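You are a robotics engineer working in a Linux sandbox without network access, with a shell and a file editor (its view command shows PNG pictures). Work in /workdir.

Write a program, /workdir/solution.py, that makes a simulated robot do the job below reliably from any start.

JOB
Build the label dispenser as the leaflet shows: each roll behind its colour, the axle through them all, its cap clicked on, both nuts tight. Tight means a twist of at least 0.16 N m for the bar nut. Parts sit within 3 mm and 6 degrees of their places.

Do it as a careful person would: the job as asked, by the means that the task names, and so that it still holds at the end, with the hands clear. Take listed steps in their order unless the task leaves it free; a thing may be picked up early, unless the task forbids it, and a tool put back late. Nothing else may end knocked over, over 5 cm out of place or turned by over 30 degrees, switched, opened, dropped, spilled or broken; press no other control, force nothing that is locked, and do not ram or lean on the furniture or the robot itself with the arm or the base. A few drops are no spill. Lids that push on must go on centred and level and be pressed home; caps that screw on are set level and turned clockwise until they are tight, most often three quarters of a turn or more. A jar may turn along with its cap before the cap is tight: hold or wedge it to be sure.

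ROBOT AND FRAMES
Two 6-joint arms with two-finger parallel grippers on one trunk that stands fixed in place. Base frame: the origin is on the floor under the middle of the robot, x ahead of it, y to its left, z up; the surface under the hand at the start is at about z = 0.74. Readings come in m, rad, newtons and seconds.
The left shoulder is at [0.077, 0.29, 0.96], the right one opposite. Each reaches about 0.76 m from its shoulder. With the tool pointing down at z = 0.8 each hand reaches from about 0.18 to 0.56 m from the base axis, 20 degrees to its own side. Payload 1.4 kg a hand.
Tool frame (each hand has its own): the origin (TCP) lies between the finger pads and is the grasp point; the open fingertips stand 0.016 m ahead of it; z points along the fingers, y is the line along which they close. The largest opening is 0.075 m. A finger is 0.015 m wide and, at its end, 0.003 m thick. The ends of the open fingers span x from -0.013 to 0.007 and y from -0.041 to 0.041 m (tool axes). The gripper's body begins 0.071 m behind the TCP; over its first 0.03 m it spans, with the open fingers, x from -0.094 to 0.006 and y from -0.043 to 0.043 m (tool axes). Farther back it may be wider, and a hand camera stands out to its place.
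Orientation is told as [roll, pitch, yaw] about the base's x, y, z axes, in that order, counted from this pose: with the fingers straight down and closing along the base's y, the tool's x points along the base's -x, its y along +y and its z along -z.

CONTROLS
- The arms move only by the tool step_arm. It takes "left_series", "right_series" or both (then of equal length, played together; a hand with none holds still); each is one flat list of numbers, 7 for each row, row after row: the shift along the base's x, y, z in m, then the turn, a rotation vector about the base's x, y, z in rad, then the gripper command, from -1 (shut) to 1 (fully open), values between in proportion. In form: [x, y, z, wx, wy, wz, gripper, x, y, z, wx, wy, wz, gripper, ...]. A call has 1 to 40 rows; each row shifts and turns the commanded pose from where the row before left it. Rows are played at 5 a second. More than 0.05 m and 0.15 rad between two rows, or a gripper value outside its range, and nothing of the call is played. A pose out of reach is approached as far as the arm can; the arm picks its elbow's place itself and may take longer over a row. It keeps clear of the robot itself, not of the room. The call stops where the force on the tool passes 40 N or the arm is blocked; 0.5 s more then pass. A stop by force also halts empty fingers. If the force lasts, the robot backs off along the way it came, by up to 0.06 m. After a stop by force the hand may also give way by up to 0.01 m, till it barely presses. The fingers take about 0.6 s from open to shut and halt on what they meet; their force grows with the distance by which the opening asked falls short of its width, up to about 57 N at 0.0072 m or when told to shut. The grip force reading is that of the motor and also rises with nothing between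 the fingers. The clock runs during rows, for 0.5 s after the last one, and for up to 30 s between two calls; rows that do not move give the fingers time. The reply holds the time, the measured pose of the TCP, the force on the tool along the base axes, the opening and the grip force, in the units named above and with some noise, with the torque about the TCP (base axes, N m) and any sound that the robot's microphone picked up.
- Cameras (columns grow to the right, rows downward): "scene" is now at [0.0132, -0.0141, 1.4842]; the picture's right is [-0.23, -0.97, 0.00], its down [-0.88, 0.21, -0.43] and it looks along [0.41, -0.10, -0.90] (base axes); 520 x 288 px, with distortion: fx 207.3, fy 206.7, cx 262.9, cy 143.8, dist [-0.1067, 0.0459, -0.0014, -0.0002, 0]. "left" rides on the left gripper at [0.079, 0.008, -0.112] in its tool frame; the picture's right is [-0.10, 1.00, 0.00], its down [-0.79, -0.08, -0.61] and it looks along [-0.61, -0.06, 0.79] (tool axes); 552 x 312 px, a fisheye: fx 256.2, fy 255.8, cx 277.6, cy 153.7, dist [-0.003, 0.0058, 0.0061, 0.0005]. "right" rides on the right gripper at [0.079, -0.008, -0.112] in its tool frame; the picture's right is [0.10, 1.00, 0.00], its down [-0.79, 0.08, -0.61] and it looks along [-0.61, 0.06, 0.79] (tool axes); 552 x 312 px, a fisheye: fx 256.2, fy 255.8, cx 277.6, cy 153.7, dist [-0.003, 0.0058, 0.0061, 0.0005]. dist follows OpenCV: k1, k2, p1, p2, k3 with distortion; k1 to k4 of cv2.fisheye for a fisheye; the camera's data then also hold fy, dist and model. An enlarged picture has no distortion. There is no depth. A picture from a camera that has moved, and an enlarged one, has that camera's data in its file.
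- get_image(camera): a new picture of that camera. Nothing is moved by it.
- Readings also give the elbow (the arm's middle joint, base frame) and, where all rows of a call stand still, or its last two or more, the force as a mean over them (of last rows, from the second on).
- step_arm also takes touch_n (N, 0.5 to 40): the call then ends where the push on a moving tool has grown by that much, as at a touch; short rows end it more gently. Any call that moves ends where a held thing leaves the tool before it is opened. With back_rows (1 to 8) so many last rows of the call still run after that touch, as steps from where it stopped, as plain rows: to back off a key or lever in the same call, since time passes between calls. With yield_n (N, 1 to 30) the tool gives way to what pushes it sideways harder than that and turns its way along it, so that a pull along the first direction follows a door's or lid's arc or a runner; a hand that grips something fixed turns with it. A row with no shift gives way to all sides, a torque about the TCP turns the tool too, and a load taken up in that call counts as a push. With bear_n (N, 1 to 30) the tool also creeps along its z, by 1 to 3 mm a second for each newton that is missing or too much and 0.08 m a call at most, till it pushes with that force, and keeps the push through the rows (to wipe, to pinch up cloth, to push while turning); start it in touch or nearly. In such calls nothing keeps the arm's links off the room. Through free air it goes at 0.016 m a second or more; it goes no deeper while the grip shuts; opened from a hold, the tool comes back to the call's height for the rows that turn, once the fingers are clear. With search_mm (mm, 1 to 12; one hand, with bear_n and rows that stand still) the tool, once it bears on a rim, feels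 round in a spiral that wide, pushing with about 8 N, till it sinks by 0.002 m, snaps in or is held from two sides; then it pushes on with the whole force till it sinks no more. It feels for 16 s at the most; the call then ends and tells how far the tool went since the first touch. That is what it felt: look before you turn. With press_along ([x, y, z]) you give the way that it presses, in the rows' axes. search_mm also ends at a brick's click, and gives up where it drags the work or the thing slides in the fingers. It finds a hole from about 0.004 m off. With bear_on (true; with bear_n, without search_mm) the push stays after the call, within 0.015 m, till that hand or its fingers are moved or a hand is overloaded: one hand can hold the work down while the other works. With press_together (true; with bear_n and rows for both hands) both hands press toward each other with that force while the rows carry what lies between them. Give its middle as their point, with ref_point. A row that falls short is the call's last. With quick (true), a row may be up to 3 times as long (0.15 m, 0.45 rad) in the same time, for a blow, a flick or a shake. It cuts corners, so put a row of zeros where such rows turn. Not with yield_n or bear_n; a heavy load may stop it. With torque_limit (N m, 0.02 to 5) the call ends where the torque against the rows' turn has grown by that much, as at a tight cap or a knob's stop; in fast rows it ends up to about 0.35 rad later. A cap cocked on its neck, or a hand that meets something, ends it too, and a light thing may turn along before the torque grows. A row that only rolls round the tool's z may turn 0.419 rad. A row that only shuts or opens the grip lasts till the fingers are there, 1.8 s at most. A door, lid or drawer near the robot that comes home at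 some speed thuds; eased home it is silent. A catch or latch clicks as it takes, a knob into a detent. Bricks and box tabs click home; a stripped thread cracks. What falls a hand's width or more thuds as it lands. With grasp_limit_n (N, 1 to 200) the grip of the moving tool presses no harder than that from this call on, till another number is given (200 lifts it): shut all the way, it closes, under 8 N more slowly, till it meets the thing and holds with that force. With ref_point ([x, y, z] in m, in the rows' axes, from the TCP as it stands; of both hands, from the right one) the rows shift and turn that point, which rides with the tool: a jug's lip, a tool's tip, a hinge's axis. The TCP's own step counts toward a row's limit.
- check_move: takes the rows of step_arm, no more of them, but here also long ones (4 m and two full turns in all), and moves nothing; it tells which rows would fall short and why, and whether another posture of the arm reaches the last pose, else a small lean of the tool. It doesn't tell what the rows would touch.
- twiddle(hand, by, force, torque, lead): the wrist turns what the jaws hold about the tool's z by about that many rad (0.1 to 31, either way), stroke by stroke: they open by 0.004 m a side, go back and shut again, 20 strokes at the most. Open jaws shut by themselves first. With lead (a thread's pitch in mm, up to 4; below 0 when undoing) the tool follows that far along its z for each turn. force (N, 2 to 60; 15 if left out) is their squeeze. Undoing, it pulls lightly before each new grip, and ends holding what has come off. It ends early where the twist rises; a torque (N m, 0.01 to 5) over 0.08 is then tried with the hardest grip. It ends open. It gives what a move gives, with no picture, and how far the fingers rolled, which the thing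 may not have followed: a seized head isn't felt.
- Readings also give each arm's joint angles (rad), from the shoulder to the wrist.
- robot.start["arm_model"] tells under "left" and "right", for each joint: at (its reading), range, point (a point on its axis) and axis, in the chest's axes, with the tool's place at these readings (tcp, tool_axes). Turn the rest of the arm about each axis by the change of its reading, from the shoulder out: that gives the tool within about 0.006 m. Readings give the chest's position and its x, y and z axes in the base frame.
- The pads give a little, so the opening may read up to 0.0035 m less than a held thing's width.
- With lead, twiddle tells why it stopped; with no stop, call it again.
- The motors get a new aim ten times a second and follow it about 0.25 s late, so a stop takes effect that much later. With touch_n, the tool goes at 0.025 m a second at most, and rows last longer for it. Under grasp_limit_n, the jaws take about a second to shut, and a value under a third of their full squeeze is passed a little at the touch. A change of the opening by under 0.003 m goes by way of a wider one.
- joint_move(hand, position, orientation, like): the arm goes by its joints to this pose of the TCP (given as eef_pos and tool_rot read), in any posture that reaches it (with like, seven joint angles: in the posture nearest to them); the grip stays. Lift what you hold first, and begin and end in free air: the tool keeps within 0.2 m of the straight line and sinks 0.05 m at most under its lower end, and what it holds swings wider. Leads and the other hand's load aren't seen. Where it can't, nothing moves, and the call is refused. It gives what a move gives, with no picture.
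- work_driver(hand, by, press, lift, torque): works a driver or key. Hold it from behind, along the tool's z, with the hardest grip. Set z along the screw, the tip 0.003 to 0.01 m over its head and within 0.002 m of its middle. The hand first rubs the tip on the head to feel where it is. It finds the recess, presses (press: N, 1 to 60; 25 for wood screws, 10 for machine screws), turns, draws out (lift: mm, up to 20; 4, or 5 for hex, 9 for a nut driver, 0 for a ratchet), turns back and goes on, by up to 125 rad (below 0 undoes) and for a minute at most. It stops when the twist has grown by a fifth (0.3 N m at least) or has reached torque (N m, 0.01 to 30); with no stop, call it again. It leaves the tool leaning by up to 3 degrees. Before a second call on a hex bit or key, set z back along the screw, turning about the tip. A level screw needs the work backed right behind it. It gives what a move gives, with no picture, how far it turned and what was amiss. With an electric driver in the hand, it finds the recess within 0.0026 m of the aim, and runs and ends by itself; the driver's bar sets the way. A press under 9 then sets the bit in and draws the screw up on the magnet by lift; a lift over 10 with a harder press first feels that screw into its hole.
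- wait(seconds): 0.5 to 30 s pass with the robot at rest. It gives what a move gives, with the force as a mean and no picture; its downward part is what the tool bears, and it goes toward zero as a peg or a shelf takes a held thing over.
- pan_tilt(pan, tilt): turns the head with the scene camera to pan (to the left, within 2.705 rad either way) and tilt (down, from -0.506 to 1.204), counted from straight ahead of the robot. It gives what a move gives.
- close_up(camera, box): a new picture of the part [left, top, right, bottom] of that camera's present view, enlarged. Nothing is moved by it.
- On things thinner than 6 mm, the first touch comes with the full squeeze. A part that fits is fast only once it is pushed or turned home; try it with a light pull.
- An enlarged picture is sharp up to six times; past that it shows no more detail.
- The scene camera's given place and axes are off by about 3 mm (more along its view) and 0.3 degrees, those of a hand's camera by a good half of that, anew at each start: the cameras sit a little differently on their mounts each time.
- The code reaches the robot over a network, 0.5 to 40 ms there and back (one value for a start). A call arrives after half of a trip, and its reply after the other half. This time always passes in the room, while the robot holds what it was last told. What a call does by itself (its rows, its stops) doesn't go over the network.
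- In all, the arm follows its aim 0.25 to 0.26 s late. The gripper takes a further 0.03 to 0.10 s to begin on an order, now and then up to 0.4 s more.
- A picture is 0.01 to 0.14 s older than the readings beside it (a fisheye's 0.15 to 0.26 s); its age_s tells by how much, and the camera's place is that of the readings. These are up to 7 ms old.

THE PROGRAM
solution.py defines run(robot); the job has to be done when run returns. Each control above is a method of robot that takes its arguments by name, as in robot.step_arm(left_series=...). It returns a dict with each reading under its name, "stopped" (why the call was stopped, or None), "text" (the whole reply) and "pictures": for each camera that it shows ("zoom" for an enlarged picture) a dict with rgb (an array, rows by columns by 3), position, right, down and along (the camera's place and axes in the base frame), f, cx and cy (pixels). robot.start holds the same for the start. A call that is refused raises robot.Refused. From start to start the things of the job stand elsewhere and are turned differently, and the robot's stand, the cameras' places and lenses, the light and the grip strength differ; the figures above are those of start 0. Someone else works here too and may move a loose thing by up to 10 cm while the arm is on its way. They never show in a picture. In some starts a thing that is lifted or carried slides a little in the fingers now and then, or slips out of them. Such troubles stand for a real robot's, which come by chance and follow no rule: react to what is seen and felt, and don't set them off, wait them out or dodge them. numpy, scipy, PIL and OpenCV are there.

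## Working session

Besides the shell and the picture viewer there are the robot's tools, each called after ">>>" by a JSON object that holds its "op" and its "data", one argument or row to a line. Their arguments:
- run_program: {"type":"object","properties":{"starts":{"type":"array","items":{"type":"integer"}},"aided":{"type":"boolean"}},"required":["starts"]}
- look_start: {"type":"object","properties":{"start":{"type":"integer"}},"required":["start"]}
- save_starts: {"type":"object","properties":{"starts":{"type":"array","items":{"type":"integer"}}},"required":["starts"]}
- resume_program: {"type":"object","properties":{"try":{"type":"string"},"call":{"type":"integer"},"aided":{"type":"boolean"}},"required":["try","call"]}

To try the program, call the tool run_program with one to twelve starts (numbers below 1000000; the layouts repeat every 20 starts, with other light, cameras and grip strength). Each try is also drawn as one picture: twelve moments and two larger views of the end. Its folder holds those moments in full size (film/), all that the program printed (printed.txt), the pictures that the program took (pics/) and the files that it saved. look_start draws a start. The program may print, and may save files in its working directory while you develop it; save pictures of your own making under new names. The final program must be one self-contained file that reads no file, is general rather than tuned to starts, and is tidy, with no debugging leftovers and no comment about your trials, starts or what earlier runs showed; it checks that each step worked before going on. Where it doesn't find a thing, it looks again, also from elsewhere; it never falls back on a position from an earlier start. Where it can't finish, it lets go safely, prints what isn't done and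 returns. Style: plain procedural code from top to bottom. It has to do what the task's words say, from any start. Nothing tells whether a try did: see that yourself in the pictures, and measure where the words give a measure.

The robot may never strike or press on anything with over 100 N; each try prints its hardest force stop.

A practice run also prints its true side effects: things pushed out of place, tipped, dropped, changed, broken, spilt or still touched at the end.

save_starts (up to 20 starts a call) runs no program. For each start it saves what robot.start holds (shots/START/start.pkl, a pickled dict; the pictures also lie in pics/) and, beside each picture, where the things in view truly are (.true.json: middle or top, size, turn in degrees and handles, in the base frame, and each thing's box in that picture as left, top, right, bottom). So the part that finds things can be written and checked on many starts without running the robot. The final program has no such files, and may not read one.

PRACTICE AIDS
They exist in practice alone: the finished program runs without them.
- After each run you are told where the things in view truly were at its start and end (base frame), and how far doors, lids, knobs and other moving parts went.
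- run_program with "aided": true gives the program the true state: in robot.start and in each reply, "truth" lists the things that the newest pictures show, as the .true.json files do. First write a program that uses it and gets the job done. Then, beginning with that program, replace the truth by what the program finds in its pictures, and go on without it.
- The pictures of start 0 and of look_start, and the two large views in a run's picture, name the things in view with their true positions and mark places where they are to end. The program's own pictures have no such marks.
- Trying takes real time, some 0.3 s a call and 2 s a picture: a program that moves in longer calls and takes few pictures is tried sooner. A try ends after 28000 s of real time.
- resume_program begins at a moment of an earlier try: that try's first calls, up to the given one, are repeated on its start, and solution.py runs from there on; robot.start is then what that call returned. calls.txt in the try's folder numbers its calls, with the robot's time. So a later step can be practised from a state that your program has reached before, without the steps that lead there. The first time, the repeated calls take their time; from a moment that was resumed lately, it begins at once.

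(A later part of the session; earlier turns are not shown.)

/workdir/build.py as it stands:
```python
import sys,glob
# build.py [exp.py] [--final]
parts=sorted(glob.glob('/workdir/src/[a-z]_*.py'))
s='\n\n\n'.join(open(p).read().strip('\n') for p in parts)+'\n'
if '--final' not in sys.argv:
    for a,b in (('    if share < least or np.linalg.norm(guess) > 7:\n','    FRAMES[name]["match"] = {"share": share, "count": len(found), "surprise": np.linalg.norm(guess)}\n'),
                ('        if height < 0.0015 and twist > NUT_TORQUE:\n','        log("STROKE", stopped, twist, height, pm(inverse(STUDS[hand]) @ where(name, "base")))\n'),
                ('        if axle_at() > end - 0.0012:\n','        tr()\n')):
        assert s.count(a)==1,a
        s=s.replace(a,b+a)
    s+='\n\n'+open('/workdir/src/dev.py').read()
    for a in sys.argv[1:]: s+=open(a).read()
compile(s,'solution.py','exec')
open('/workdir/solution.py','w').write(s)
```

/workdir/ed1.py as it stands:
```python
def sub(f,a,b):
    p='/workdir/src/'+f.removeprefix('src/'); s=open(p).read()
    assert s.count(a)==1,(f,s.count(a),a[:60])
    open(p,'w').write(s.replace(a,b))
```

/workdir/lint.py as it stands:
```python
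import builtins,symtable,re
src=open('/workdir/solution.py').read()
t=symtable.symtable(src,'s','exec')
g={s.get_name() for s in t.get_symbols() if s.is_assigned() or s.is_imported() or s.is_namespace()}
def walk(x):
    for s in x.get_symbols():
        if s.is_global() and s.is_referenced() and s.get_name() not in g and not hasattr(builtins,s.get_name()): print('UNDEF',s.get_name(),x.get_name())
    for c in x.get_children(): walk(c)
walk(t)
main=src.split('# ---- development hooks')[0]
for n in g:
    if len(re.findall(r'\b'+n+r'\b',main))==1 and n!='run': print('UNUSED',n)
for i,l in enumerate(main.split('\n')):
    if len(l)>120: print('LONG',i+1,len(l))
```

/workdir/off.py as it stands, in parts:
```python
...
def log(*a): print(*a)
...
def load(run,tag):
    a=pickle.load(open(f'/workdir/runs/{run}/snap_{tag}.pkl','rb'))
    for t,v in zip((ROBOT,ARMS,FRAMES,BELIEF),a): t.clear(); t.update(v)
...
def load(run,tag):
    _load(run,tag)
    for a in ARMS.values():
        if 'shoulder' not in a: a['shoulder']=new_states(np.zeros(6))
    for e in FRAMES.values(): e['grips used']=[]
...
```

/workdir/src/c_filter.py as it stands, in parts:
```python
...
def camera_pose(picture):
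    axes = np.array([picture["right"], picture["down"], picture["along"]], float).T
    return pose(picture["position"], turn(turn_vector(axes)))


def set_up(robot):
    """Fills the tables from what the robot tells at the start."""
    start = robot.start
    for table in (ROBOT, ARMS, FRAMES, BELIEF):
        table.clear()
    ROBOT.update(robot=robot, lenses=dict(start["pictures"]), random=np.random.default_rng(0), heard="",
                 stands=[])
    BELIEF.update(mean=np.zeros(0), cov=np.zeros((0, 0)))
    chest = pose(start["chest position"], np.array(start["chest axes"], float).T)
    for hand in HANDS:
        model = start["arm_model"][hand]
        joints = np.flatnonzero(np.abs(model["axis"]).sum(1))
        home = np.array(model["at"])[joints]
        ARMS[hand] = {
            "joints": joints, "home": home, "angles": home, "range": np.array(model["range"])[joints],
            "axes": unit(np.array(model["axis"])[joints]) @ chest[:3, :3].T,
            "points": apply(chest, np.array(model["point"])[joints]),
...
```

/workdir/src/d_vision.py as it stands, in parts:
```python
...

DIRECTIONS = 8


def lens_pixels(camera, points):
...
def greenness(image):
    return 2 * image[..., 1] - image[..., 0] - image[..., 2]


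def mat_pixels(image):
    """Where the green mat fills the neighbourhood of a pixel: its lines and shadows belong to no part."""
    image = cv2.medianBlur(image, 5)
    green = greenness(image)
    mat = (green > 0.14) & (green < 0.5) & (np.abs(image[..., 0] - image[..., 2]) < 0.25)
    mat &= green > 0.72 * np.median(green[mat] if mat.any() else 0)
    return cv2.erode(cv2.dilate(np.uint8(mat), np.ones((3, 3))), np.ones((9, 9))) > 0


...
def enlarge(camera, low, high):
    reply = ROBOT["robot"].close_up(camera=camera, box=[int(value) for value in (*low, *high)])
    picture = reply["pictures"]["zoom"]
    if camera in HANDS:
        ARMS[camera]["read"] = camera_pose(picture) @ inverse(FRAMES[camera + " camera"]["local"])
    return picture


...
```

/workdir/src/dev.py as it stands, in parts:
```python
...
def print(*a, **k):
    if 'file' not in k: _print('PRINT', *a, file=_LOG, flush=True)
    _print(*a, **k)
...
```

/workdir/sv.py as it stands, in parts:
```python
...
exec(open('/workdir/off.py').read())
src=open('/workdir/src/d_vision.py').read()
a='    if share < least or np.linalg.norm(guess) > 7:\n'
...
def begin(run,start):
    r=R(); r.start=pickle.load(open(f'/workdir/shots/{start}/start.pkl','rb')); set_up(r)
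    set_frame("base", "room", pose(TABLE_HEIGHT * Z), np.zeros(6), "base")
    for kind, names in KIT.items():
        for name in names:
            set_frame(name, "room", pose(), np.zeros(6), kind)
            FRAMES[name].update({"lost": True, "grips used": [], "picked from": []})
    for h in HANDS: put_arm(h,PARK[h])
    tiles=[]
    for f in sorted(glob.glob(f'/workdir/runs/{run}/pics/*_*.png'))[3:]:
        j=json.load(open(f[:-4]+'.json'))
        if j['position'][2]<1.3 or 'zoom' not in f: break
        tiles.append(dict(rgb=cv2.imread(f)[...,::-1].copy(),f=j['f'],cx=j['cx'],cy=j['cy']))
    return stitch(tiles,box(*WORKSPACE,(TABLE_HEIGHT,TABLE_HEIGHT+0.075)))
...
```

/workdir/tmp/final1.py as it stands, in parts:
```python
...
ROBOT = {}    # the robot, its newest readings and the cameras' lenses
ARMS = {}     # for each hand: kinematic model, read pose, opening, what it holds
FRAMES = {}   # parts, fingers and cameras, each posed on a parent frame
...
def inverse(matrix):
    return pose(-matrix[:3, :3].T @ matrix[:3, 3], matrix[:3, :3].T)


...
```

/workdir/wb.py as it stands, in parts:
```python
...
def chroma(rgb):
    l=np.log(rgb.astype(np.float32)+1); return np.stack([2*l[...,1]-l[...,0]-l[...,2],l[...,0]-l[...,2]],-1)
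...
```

```bash
cd /workdir; cat > wb2.py <<'E'
exec(open('wb.py').read().split('rows=[]')[0])
import sys
def matc(rgb,c0):
    rgb=cv2.medianBlur(rgb,5); ch=chroma(rgb); v=rgb.max(2); ok=(v>30)&(v<245)
    m=ok&(ch[...,0]>c0[0]+0.22)&(ch[...,0]<c0[0]+0.6)&(np.abs(ch[...,1]-c0[1]+0.13)<0.3)
    return np.median(ch[m],0) if m.mean()>0.02 else None
for run in sys.argv[1:]:
    d=f'runs/{run}/pics'; c0={};f0={}
    for c in ('scene','left','right'):
        rgb=cv2.imread(f'{d}/000_{c}.png')[...,::-1].copy(); ch=chroma(rgb); v=rgb.max(2); c0[c]=np.median(ch[(v>25)&(v<245)],0)
    out={c:[] for c in c0}
    fs=sorted(glob.glob(d+'/*.png'),key=lambda f:int(os.path.basename(f).split('_')[0]))
    for f in fs[3::max(1,len(fs)//60)]:
        j=json.load(open(f[:-4]+'.json')); c=j.get('camera') or ('scene' if j['position'][2]>1.3 else 'left' if j['position'][1]>-0.05 else 'right')
        m=matc(cv2.imread(f)[...,::-1].copy(),c0[c])
        if m is not None: out[c].append(m)
    for c in c0:
        print(run,c,'median',c0[c],'mat at start',matc(cv2.imread(f'{d}/000_{c}.png')[...,::-1].copy(),c0[c]),len(out[c]),np.percentile(out[c],(10,50,90),axis=0).T.ravel() if out[c] else '')
print(j.keys())
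E
python wb2.py 032_start121 032_start131 032_start122 032_start125 032_start128
```

```text
032_start121 scene median [ 0.16 -0.19] mat at start [ 0.52 -0.28] 39 [ 0.52  0.54  0.55 -0.29 -0.29 -0.28]
032_start121 left median [0.12 0.22] mat at start [0.45 0.09] 0 
032_start121 right median [0.14 0.18] mat at start [0.46 0.04] 0 
032_start131 scene median [0.09 0.1 ] mat at start [0.44 0.  ] 9 [ 0.46  0.47  0.47 -0.02 -0.01 -0.01]
032_start131 left median [ 0.21 -0.09] mat at start [ 0.54 -0.23] 0 
032_start131 right median [0.11 0.17] mat at start [0.44 0.04] 6 [ 0.53  0.53  0.54 -0.23 -0.23 -0.23]
032_start122 scene median [0.07 0.05] mat at start [ 0.44 -0.06] 5 [ 0.44  0.46  0.46 -0.07 -0.07 -0.06]
032_start122 left median [0.08 0.08] mat at start [ 0.43 -0.06] 27 [ 0.42  0.43  0.44 -0.06 -0.06 -0.06]
032_start122 right median [0.17 0.08] mat at start [ 0.47 -0.07] 36 [ 0.44  0.47  0.48 -0.07 -0.06 -0.06]
032_start125 scene median [0.05 0.16] mat at start [0.42 0.07] 4 [0.43 0.44 0.45 0.05 0.05 0.06]
032_start125 left median [0.15 0.13] mat at start [0.46 0.  ] 26 [0.46 0.47 0.48 0.   0.   0.  ]
032_start125 right median [0.15 0.13] mat at start [0.46 0.  ] 32 [0.46 0.47 0.48 0.   0.   0.  ]
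032_start128 scene median [0.04 0.08] mat at start [ 0.4  -0.01] 3 [ 0.42  0.42  0.43 -0.03 -0.02 -0.02]
032_start128 left median [0.11 0.05] mat at start [ 0.44 -0.06] 17 [ 0.42  0.43  0.44 -0.07 -0.06 -0.06]
032_start128 right median [0.12 0.13] mat at start [0.43 0.01] 39 [ 0.43  0.44  0.45 -0.07  0.01  0.01]
dict_keys(['position', 'right', 'down', 'along', 'f', 'cx', 'cy', 'age_s'])
```

>>> {"op": "save_starts", "data": {
  "starts": [340,341,342,343,344,345,346,347,348,349,350,351,352,353,354,355,356,357,358,359]
}}

```text
shots/340: start.pkl, pics/000_scene.true.json, pics/000_right.true.json, pics/000_left.true.json
shots/341: start.pkl, pics/000_scene.true.json, pics/000_right.true.json, pics/000_left.true.json
shots/342: start.pkl, pics/000_scene.true.json, pics/000_right.true.json, pics/000_left.true.json
shots/343: start.pkl, pics/000_scene.true.json, pics/000_right.true.json, pics/000_left.true.json
shots/344: start.pkl, pics/000_scene.true.json, pics/000_right.true.json, pics/000_left.true.json
shots/345: start.pkl, pics/000_scene.true.json, pics/000_right.true.json, pics/000_left.true.json
shots/346: start.pkl, pics/000_scene.true.json, pics/000_right.true.json, pics/000_left.true.json
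shots/347: start.pkl, pics/000_scene.true.json, pics/000_right.true.json, pics/000_left.true.json
shots/348: start.pkl, pics/000_scene.true.json, pics/000_right.true.json, pics/000_left.true.json
shots/349: start.pkl, pics/000_scene.true.json, pics/000_right.true.json, pics/000_left.true.json
shots/350: start.pkl, pics/000_scene.true.json, pics/000_right.true.json, pics/000_left.true.json
shots/351: start.pkl, pics/000_scene.true.json, pics/000_right.true.json, pics/000_left.true.json
shots/352: start.pkl, pics/000_scene.true.json, pics/000_right.true.json, pics/000_left.true.json
shots/353: start.pkl, pics/000_scene.true.json, pics/000_right.true.json, pics/000_left.true.json
shots/354: start.pkl, pics/000_scene.true.json, pics/000_right.true.json, pics/000_left.true.json
shots/355: start.pkl, pics/000_scene.true.json, pics/000_right.true.json, pics/000_left.true.json
shots/356: start.pkl, pics/000_scene.true.json, pics/000_right.true.json, pics/000_left.true.json
shots/357: start.pkl, pics/000_scene.true.json, pics/000_right.true.json, pics/000_left.true.json
shots/358: start.pkl, pics/000_scene.true.json, pics/000_right.true.json, pics/000_left.true.json
shots/359: start.pkl, pics/000_scene.true.json, pics/000_right.true.json, pics/000_left.true.json
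```

>>> {"op": "save_starts", "data": {
  "starts": [360,361,362,363,364,365,366,367,368,369,370,371,372,373,374,375,376,377,378,379]
}}

```text
shots/360: start.pkl, pics/000_scene.true.json, pics/000_right.true.json, pics/000_left.true.json
shots/361: start.pkl, pics/000_scene.true.json, pics/000_right.true.json, pics/000_left.true.json
shots/362: start.pkl, pics/000_scene.true.json, pics/000_right.true.json, pics/000_left.true.json
shots/363: start.pkl, pics/000_scene.true.json, pics/000_right.true.json, pics/000_left.true.json
shots/364: start.pkl, pics/000_scene.true.json, pics/000_right.true.json, pics/000_left.true.json
shots/365: start.pkl, pics/000_scene.true.json, pics/000_right.true.json, pics/000_left.true.json
shots/366: start.pkl, pics/000_scene.true.json, pics/000_right.true.json, pics/000_left.true.json
shots/367: start.pkl, pics/000_scene.true.json, pics/000_right.true.json, pics/000_left.true.json
shots/368: start.pkl, pics/000_scene.true.json, pics/000_right.true.json, pics/000_left.true.json
shots/369: start.pkl, pics/000_scene.true.json, pics/000_right.true.json, pics/000_left.true.json
shots/370: start.pkl, pics/000_scene.true.json, pics/000_right.true.json, pics/000_left.true.json
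shots/371: start.pkl, pics/000_scene.true.json, pics/000_right.true.json, pics/000_left.true.json
shots/372: start.pkl, pics/000_scene.true.json, pics/000_right.true.json, pics/000_left.true.json
shots/373: start.pkl, pics/000_scene.true.json, pics/000_right.true.json, pics/000_left.true.json
shots/374: start.pkl, pics/000_scene.true.json, pics/000_right.true.json, pics/000_left.true.json
shots/375: start.pkl, pics/000_scene.true.json, pics/000_right.true.json, pics/000_left.true.json
shots/376: start.pkl, pics/000_scene.true.json, pics/000_right.true.json, pics/000_left.true.json
shots/377: start.pkl, pics/000_scene.true.json, pics/000_right.true.json, pics/000_left.true.json
shots/378: start.pkl, pics/000_scene.true.json, pics/000_right.true.json, pics/000_left.true.json
shots/379: start.pkl, pics/000_scene.true.json, pics/000_right.true.json, pics/000_left.true.json
```

```bash
cd /workdir; cat > wb3.py <<'E'
exec(open('wb.py').read().split('rows=[]')[0])
def stats(rgb):
    pix=rgb[(rgb.min(2)>20)&(rgb.max(2)<245)].astype(float); t=np.median(pix/pix[:,1:2],axis=0)
    b=cv2.medianBlur(rgb,3)/t; ch=chroma(b); mat=(ch[...,0]>0.25)&(ch[...,0]<0.6)&(np.abs(ch[...,1]+0.12)<0.2)&(b.max(2)>30)
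    mat=cv2.erode(np.uint8(mat),np.ones((3,3)))>0
    g=rgb[...,1].astype(np.float32)
    g1=np.hypot(cv2.Sobel(g,5,1,0),cv2.Sobel(g,5,0,1)); gb=cv2.GaussianBlur(g,(0,0),1.5); g2=np.hypot(cv2.Sobel(gb,5,1,0),cv2.Sobel(gb,5,0,1))
    sharp=np.percentile(g1,99)/np.percentile(g2,99)
    flat=g2<np.percentile(g2[g>20],25); noise=np.std((g-gb)[flat&(g>20)])
    return [*np.log(t[[0,2]]),*np.median(ch[mat],0),np.median(b[...,1][mat]),np.percentile(g,99),sharp,noise]
rows={}
for d in sorted(glob.glob('shots/*')):
    s=pickle.load(open(d+'/start.pkl','rb'))
    rows[int(os.path.basename(d))]={c:stats(s['pictures'][c]['rgb']) for c in ('scene','left','right')}
tried={}
for d in sorted(glob.glob('runs/0[23]*')):
    try: tried[int(d.split('start')[1])]={c:stats(cv2.imread(f'{d}/pics/000_{c}.png')[...,::-1].copy()) for c in ('scene','left','right')}
    except Exception as e: pass
names='logR logB matG matRB matV p99 sharp noise'.split()
print(names)
for c in ('scene','left','right'):
    S=np.array(list(rows)); A=np.array([r[c] for r in rows.values()]); B=np.array([r[c] for r in tried.values()])
    print(c,len(A),len(B)); print(np.percentile(A,(0,5,50,95,100),axis=0)); print(' tried range'); print(np.percentile(B,(0,100),axis=0))
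    print(' lowest ',S[A.argmin(0)],'\n highest',S[A.argmax(0)])
E
python wb3.py
```

```text
['logR', 'logB', 'matG', 'matRB', 'matV', 'p99', 'sharp', 'noise']
scene 102 64
[[ -0.17  -0.18   0.34  -0.14  74.   216.     1.7    0.94]
 [ -0.01  -0.15   0.35  -0.14  79.1  231.     1.73   1.11]
 [  0.03  -0.08   0.37  -0.12  97.   254.5    1.93   1.62]
 [  0.09  -0.03   0.38  -0.1  121.95 255.     2.22   2.38]
 [  0.12   0.     0.39  -0.09 137.   255.     2.39   2.54]]
 tried range
[[ -0.17  -0.15   0.34  -0.15  82.   216.     1.7    0.94]
 [  0.11   0.     0.38  -0.1  126.   255.     2.27   2.55]]
 lowest  [121 375 358 327  11 315 121 330] 
 highest [351 121 371 325 353   0  19 334]
left 102 64
[[ -0.12  -0.27   0.28  -0.25  77.   165.     1.49   1.06]
 [ -0.    -0.24   0.29  -0.24  88.1  195.05   1.55   1.19]
 [  0.04  -0.16   0.31  -0.22 102.   229.     1.84   1.84]
 [  0.1   -0.1    0.33  -0.19 127.95 255.     2.1    2.5 ]
 [  0.15  -0.05   0.34  -0.16 152.   255.     2.18   2.99]]
 tried range
[[ -0.12  -0.26   0.29  -0.25  76.   189.     1.5    1.11]
 [  0.15  -0.05   0.34  -0.14 147.   255.     2.19   2.84]]
 lowest  [131 365 352 375 365 365 315 326] 
 highest [375  10  10 353 353  15 340 340]
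right 102 64
[[ -0.04  -0.26   0.28  -0.24  72.   171.     1.49   0.95]
 [ -0.01  -0.23   0.29  -0.24  79.05 189.98   1.59   1.18]
 [  0.04  -0.17   0.31  -0.2  100.5  229.     1.81   1.75]
 [  0.08  -0.1    0.33  -0.17 132.95 255.     2.09   2.42]
 [  0.12  -0.08   0.34  -0.16 148.   255.     2.15   3.02]]
 tried range
[[ -0.05  -0.24   0.29  -0.24  75.   181.     1.45   0.96]
 [  0.12  -0.08   0.33  -0.17 129.   255.     2.15   3.35]]
 lowest  [305   0 358 334   0 328  17 375] 
 highest [ 11  10  11  12 303  10   6   9][ WARN:0@10.888] global loadsave.cpp:275 findDecoder imread_('runs/020_start3/pics/000_scene.png'): can't open/read file: check file path/integrity
[ WARN:0@10.889] global loadsave.cpp:275 findDecoder imread_('runs/021_start3/pics/000_scene.png'): can't open/read file: check file path/integrity
```

```bash
cd /workdir; cat ed1.py; python - <<'E'
from ed1 import sub
sub('src/d_vision.py','''DIRECTIONS = 8
''','''DIRECTIONS = 8
MAT_TINT = np.array([0.81, 1, 0.81])
''')
sub('src/d_vision.py','''def mat_pixels(image):''','''def white_balance(rgb):
    """Gains of red, green and blue that take out a camera's colour cast, judged by the green mat in a picture."""
    rgb = cv2.medianBlur(rgb, 5)
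    pixels = rgb[(rgb.min(2) > 30) & (rgb.max(2) < 245)].astype(float)
    green = greenness(np.log(pixels))
    mat = pixels[np.abs(green - np.median(green) - 0.35) < 0.13]
    return MAT_TINT / np.median(mat / mat[:, 1:2], axis=0) if len(mat) > 1000 else np.ones(3)


def mat_pixels(image):''')
sub('src/d_vision.py','''        ARMS[camera]["read"] = camera_pose(picture) @ inverse(FRAMES[camera + " camera"]["local"])
    return picture''','''        ARMS[camera]["read"] = camera_pose(picture) @ inverse(FRAMES[camera + " camera"]["local"])
    return {**picture, "rgb": np.uint8(np.minimum(picture["rgb"] * ROBOT["gains"][camera] + 0.5, 255))}''')
sub('src/c_filter.py','''                 stands=[])
''','''                 stands=[])
    ROBOT["gains"] = {camera: white_balance(picture["rgb"]) for camera, picture in start["pictures"].items()}
''')
s=open('sv.py').read().replace("rgb=cv2.imread(f)[...,::-1].copy(),f=j","rgb=np.uint8(np.minimum(cv2.imread(f)[...,::-1]*ROBOT['gains']['scene']+0.5,255)),f=j")
open('sv.py','w').write(s)
E
cat > wb4.py <<'E'
exec(open('off.py').read())
exec(open('wb.py').read().split('rows=[]')[0])
for c in ('scene','left','right'):
    R=[];N=[]
    for d in sorted(glob.glob('shots/*')):
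        rgb=pickle.load(open(d+'/start.pkl','rb'))['pictures'][c]['rgb']; g=white_balance(rgb)
        b=np.uint8(np.minimum(rgb*g+0.5,255)); ch=chroma(cv2.medianBlur(b,5))
        grip=np.median(ch[240:290,200:350].reshape(-1,2),0) if c!='scene' else np.median(ch[225:260,200:330].reshape(-1,2),0)
        r=cv2.medianBlur(rgb,5); p=r[(r.min(2) > 30) & (r.max(2) < 245)].astype(float); gr=greenness(np.log(p)); n=(np.abs(gr-np.median(gr)-0.35)<0.13).sum()
        R.append([g[0],g[2],*grip,n/1000]); N.append(os.path.basename(d))
    print(c); print(np.percentile(R,(0,5,50,95,100),axis=0)); print(np.array(N)[np.argmin(R,0)],np.array(N)[np.argmax(R,0)])
E
python wb4.py; OMP_NUM_THREADS=1 python sv.py 121 | tail -4; grep -n "pictures" src/*.py | grep -v '"""'
```

```text
def sub(f,a,b):
    p='/workdir/src/'+f.removeprefix('src/'); s=open(p).read()
    assert s.count(a)==1,(f,s.count(a),a[:60])
    open(p,'w').write(s.replace(a,b))
scene
[[ 0.91  0.91 -0.03  0.02  4.58]
 [ 0.93  0.95 -0.01  0.02  5.55]
 [ 0.99  1.    0.    0.04  8.41]
 [ 1.04  1.07  0.01  0.05 11.15]
 [ 1.21  1.1   0.14  0.4  12.45]]
['351' '319' '327' '318' '14'] ['121' '375' '354' '354' '323']
left
[[ 0.91  0.91  0.    0.05  8.33]
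 [ 0.95  0.95  0.    0.07  9.03]
 [ 1.    1.    0.02  0.1  28.87]
 [ 1.06  1.07  0.04  0.14 33.87]
 [ 1.19  1.1   0.06  0.16 35.04]]
['375' '372' '362' '353' '18'] ['131' '365' '327' '18' '131']
right
[[ 0.92  0.93  0.    0.   16.14]
 [ 0.96  0.95  0.    0.04 17.06]
 [ 1.    1.01  0.02  0.08 29.13]
 [ 1.05  1.07  0.07  0.12 35.3 ]
 [ 1.07  1.11  0.09  0.12 36.29]]
['11' '358' '342' '372' '4'] ['305' '0' '353' '347' '348']
   fit base [  0.7  465.     3.32] from [ 335.   -135.    767.      0.      0.      5.73] to [ 335.   -135.    767.      0.      0.      5.73]
   fit base [  0.52 469.     0.85] from [340.  40. 767.   0.   0.   0.] to [340.  40. 767.   0.   0.   0.]
   fit base [  1.   469.     0.55] from [335.44 -98.46 771.98  -0.    -0.     0.02] to [335.65 -97.66 773.05   0.    -0.     0.14]
121 True [335.65 -97.66 773.05   0.    -0.     0.14]
src/a_geometry.py:3:The arms' own readings are a few millimetres and degrees off, so every step is guided by pictures.
src/a_geometry.py:5:fitting the parts' outlines to the edges in enlarged pictures.
src/c_filter.py:159:    ROBOT.update(robot=robot, lenses=dict(start["pictures"]), random=np.random.default_rng(0), heard="",
src/c_filter.py:161:    ROBOT["gains"] = {camera: white_balance(picture["rgb"]) for camera, picture in start["pictures"].items()}
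src/c_filter.py:180:        mount = inverse(ARMS[hand]["read"]) @ camera_pose(start["pictures"][hand])
src/c_filter.py:182:    set_frame("scene camera", "room", camera_pose(start["pictures"]["scene"]), SCENE_CAMERA_ERROR)
src/d_vision.py:1:# ---------------------------------------------------------------- pictures and outlines
src/d_vision.py:77:    picture = reply["pictures"]["zoom"]
src/d_vision.py:88:def stitch(pictures, points):
src/d_vision.py:95:    for picture in pictures:
src/h_handling.py:95:    picture = ROBOT["robot"].get_image(camera="scene")["pictures"]["scene"]
```

```bash
cd /workdir
python build.py --final && python lint.py; python build.py
```

```text
(no output)
```

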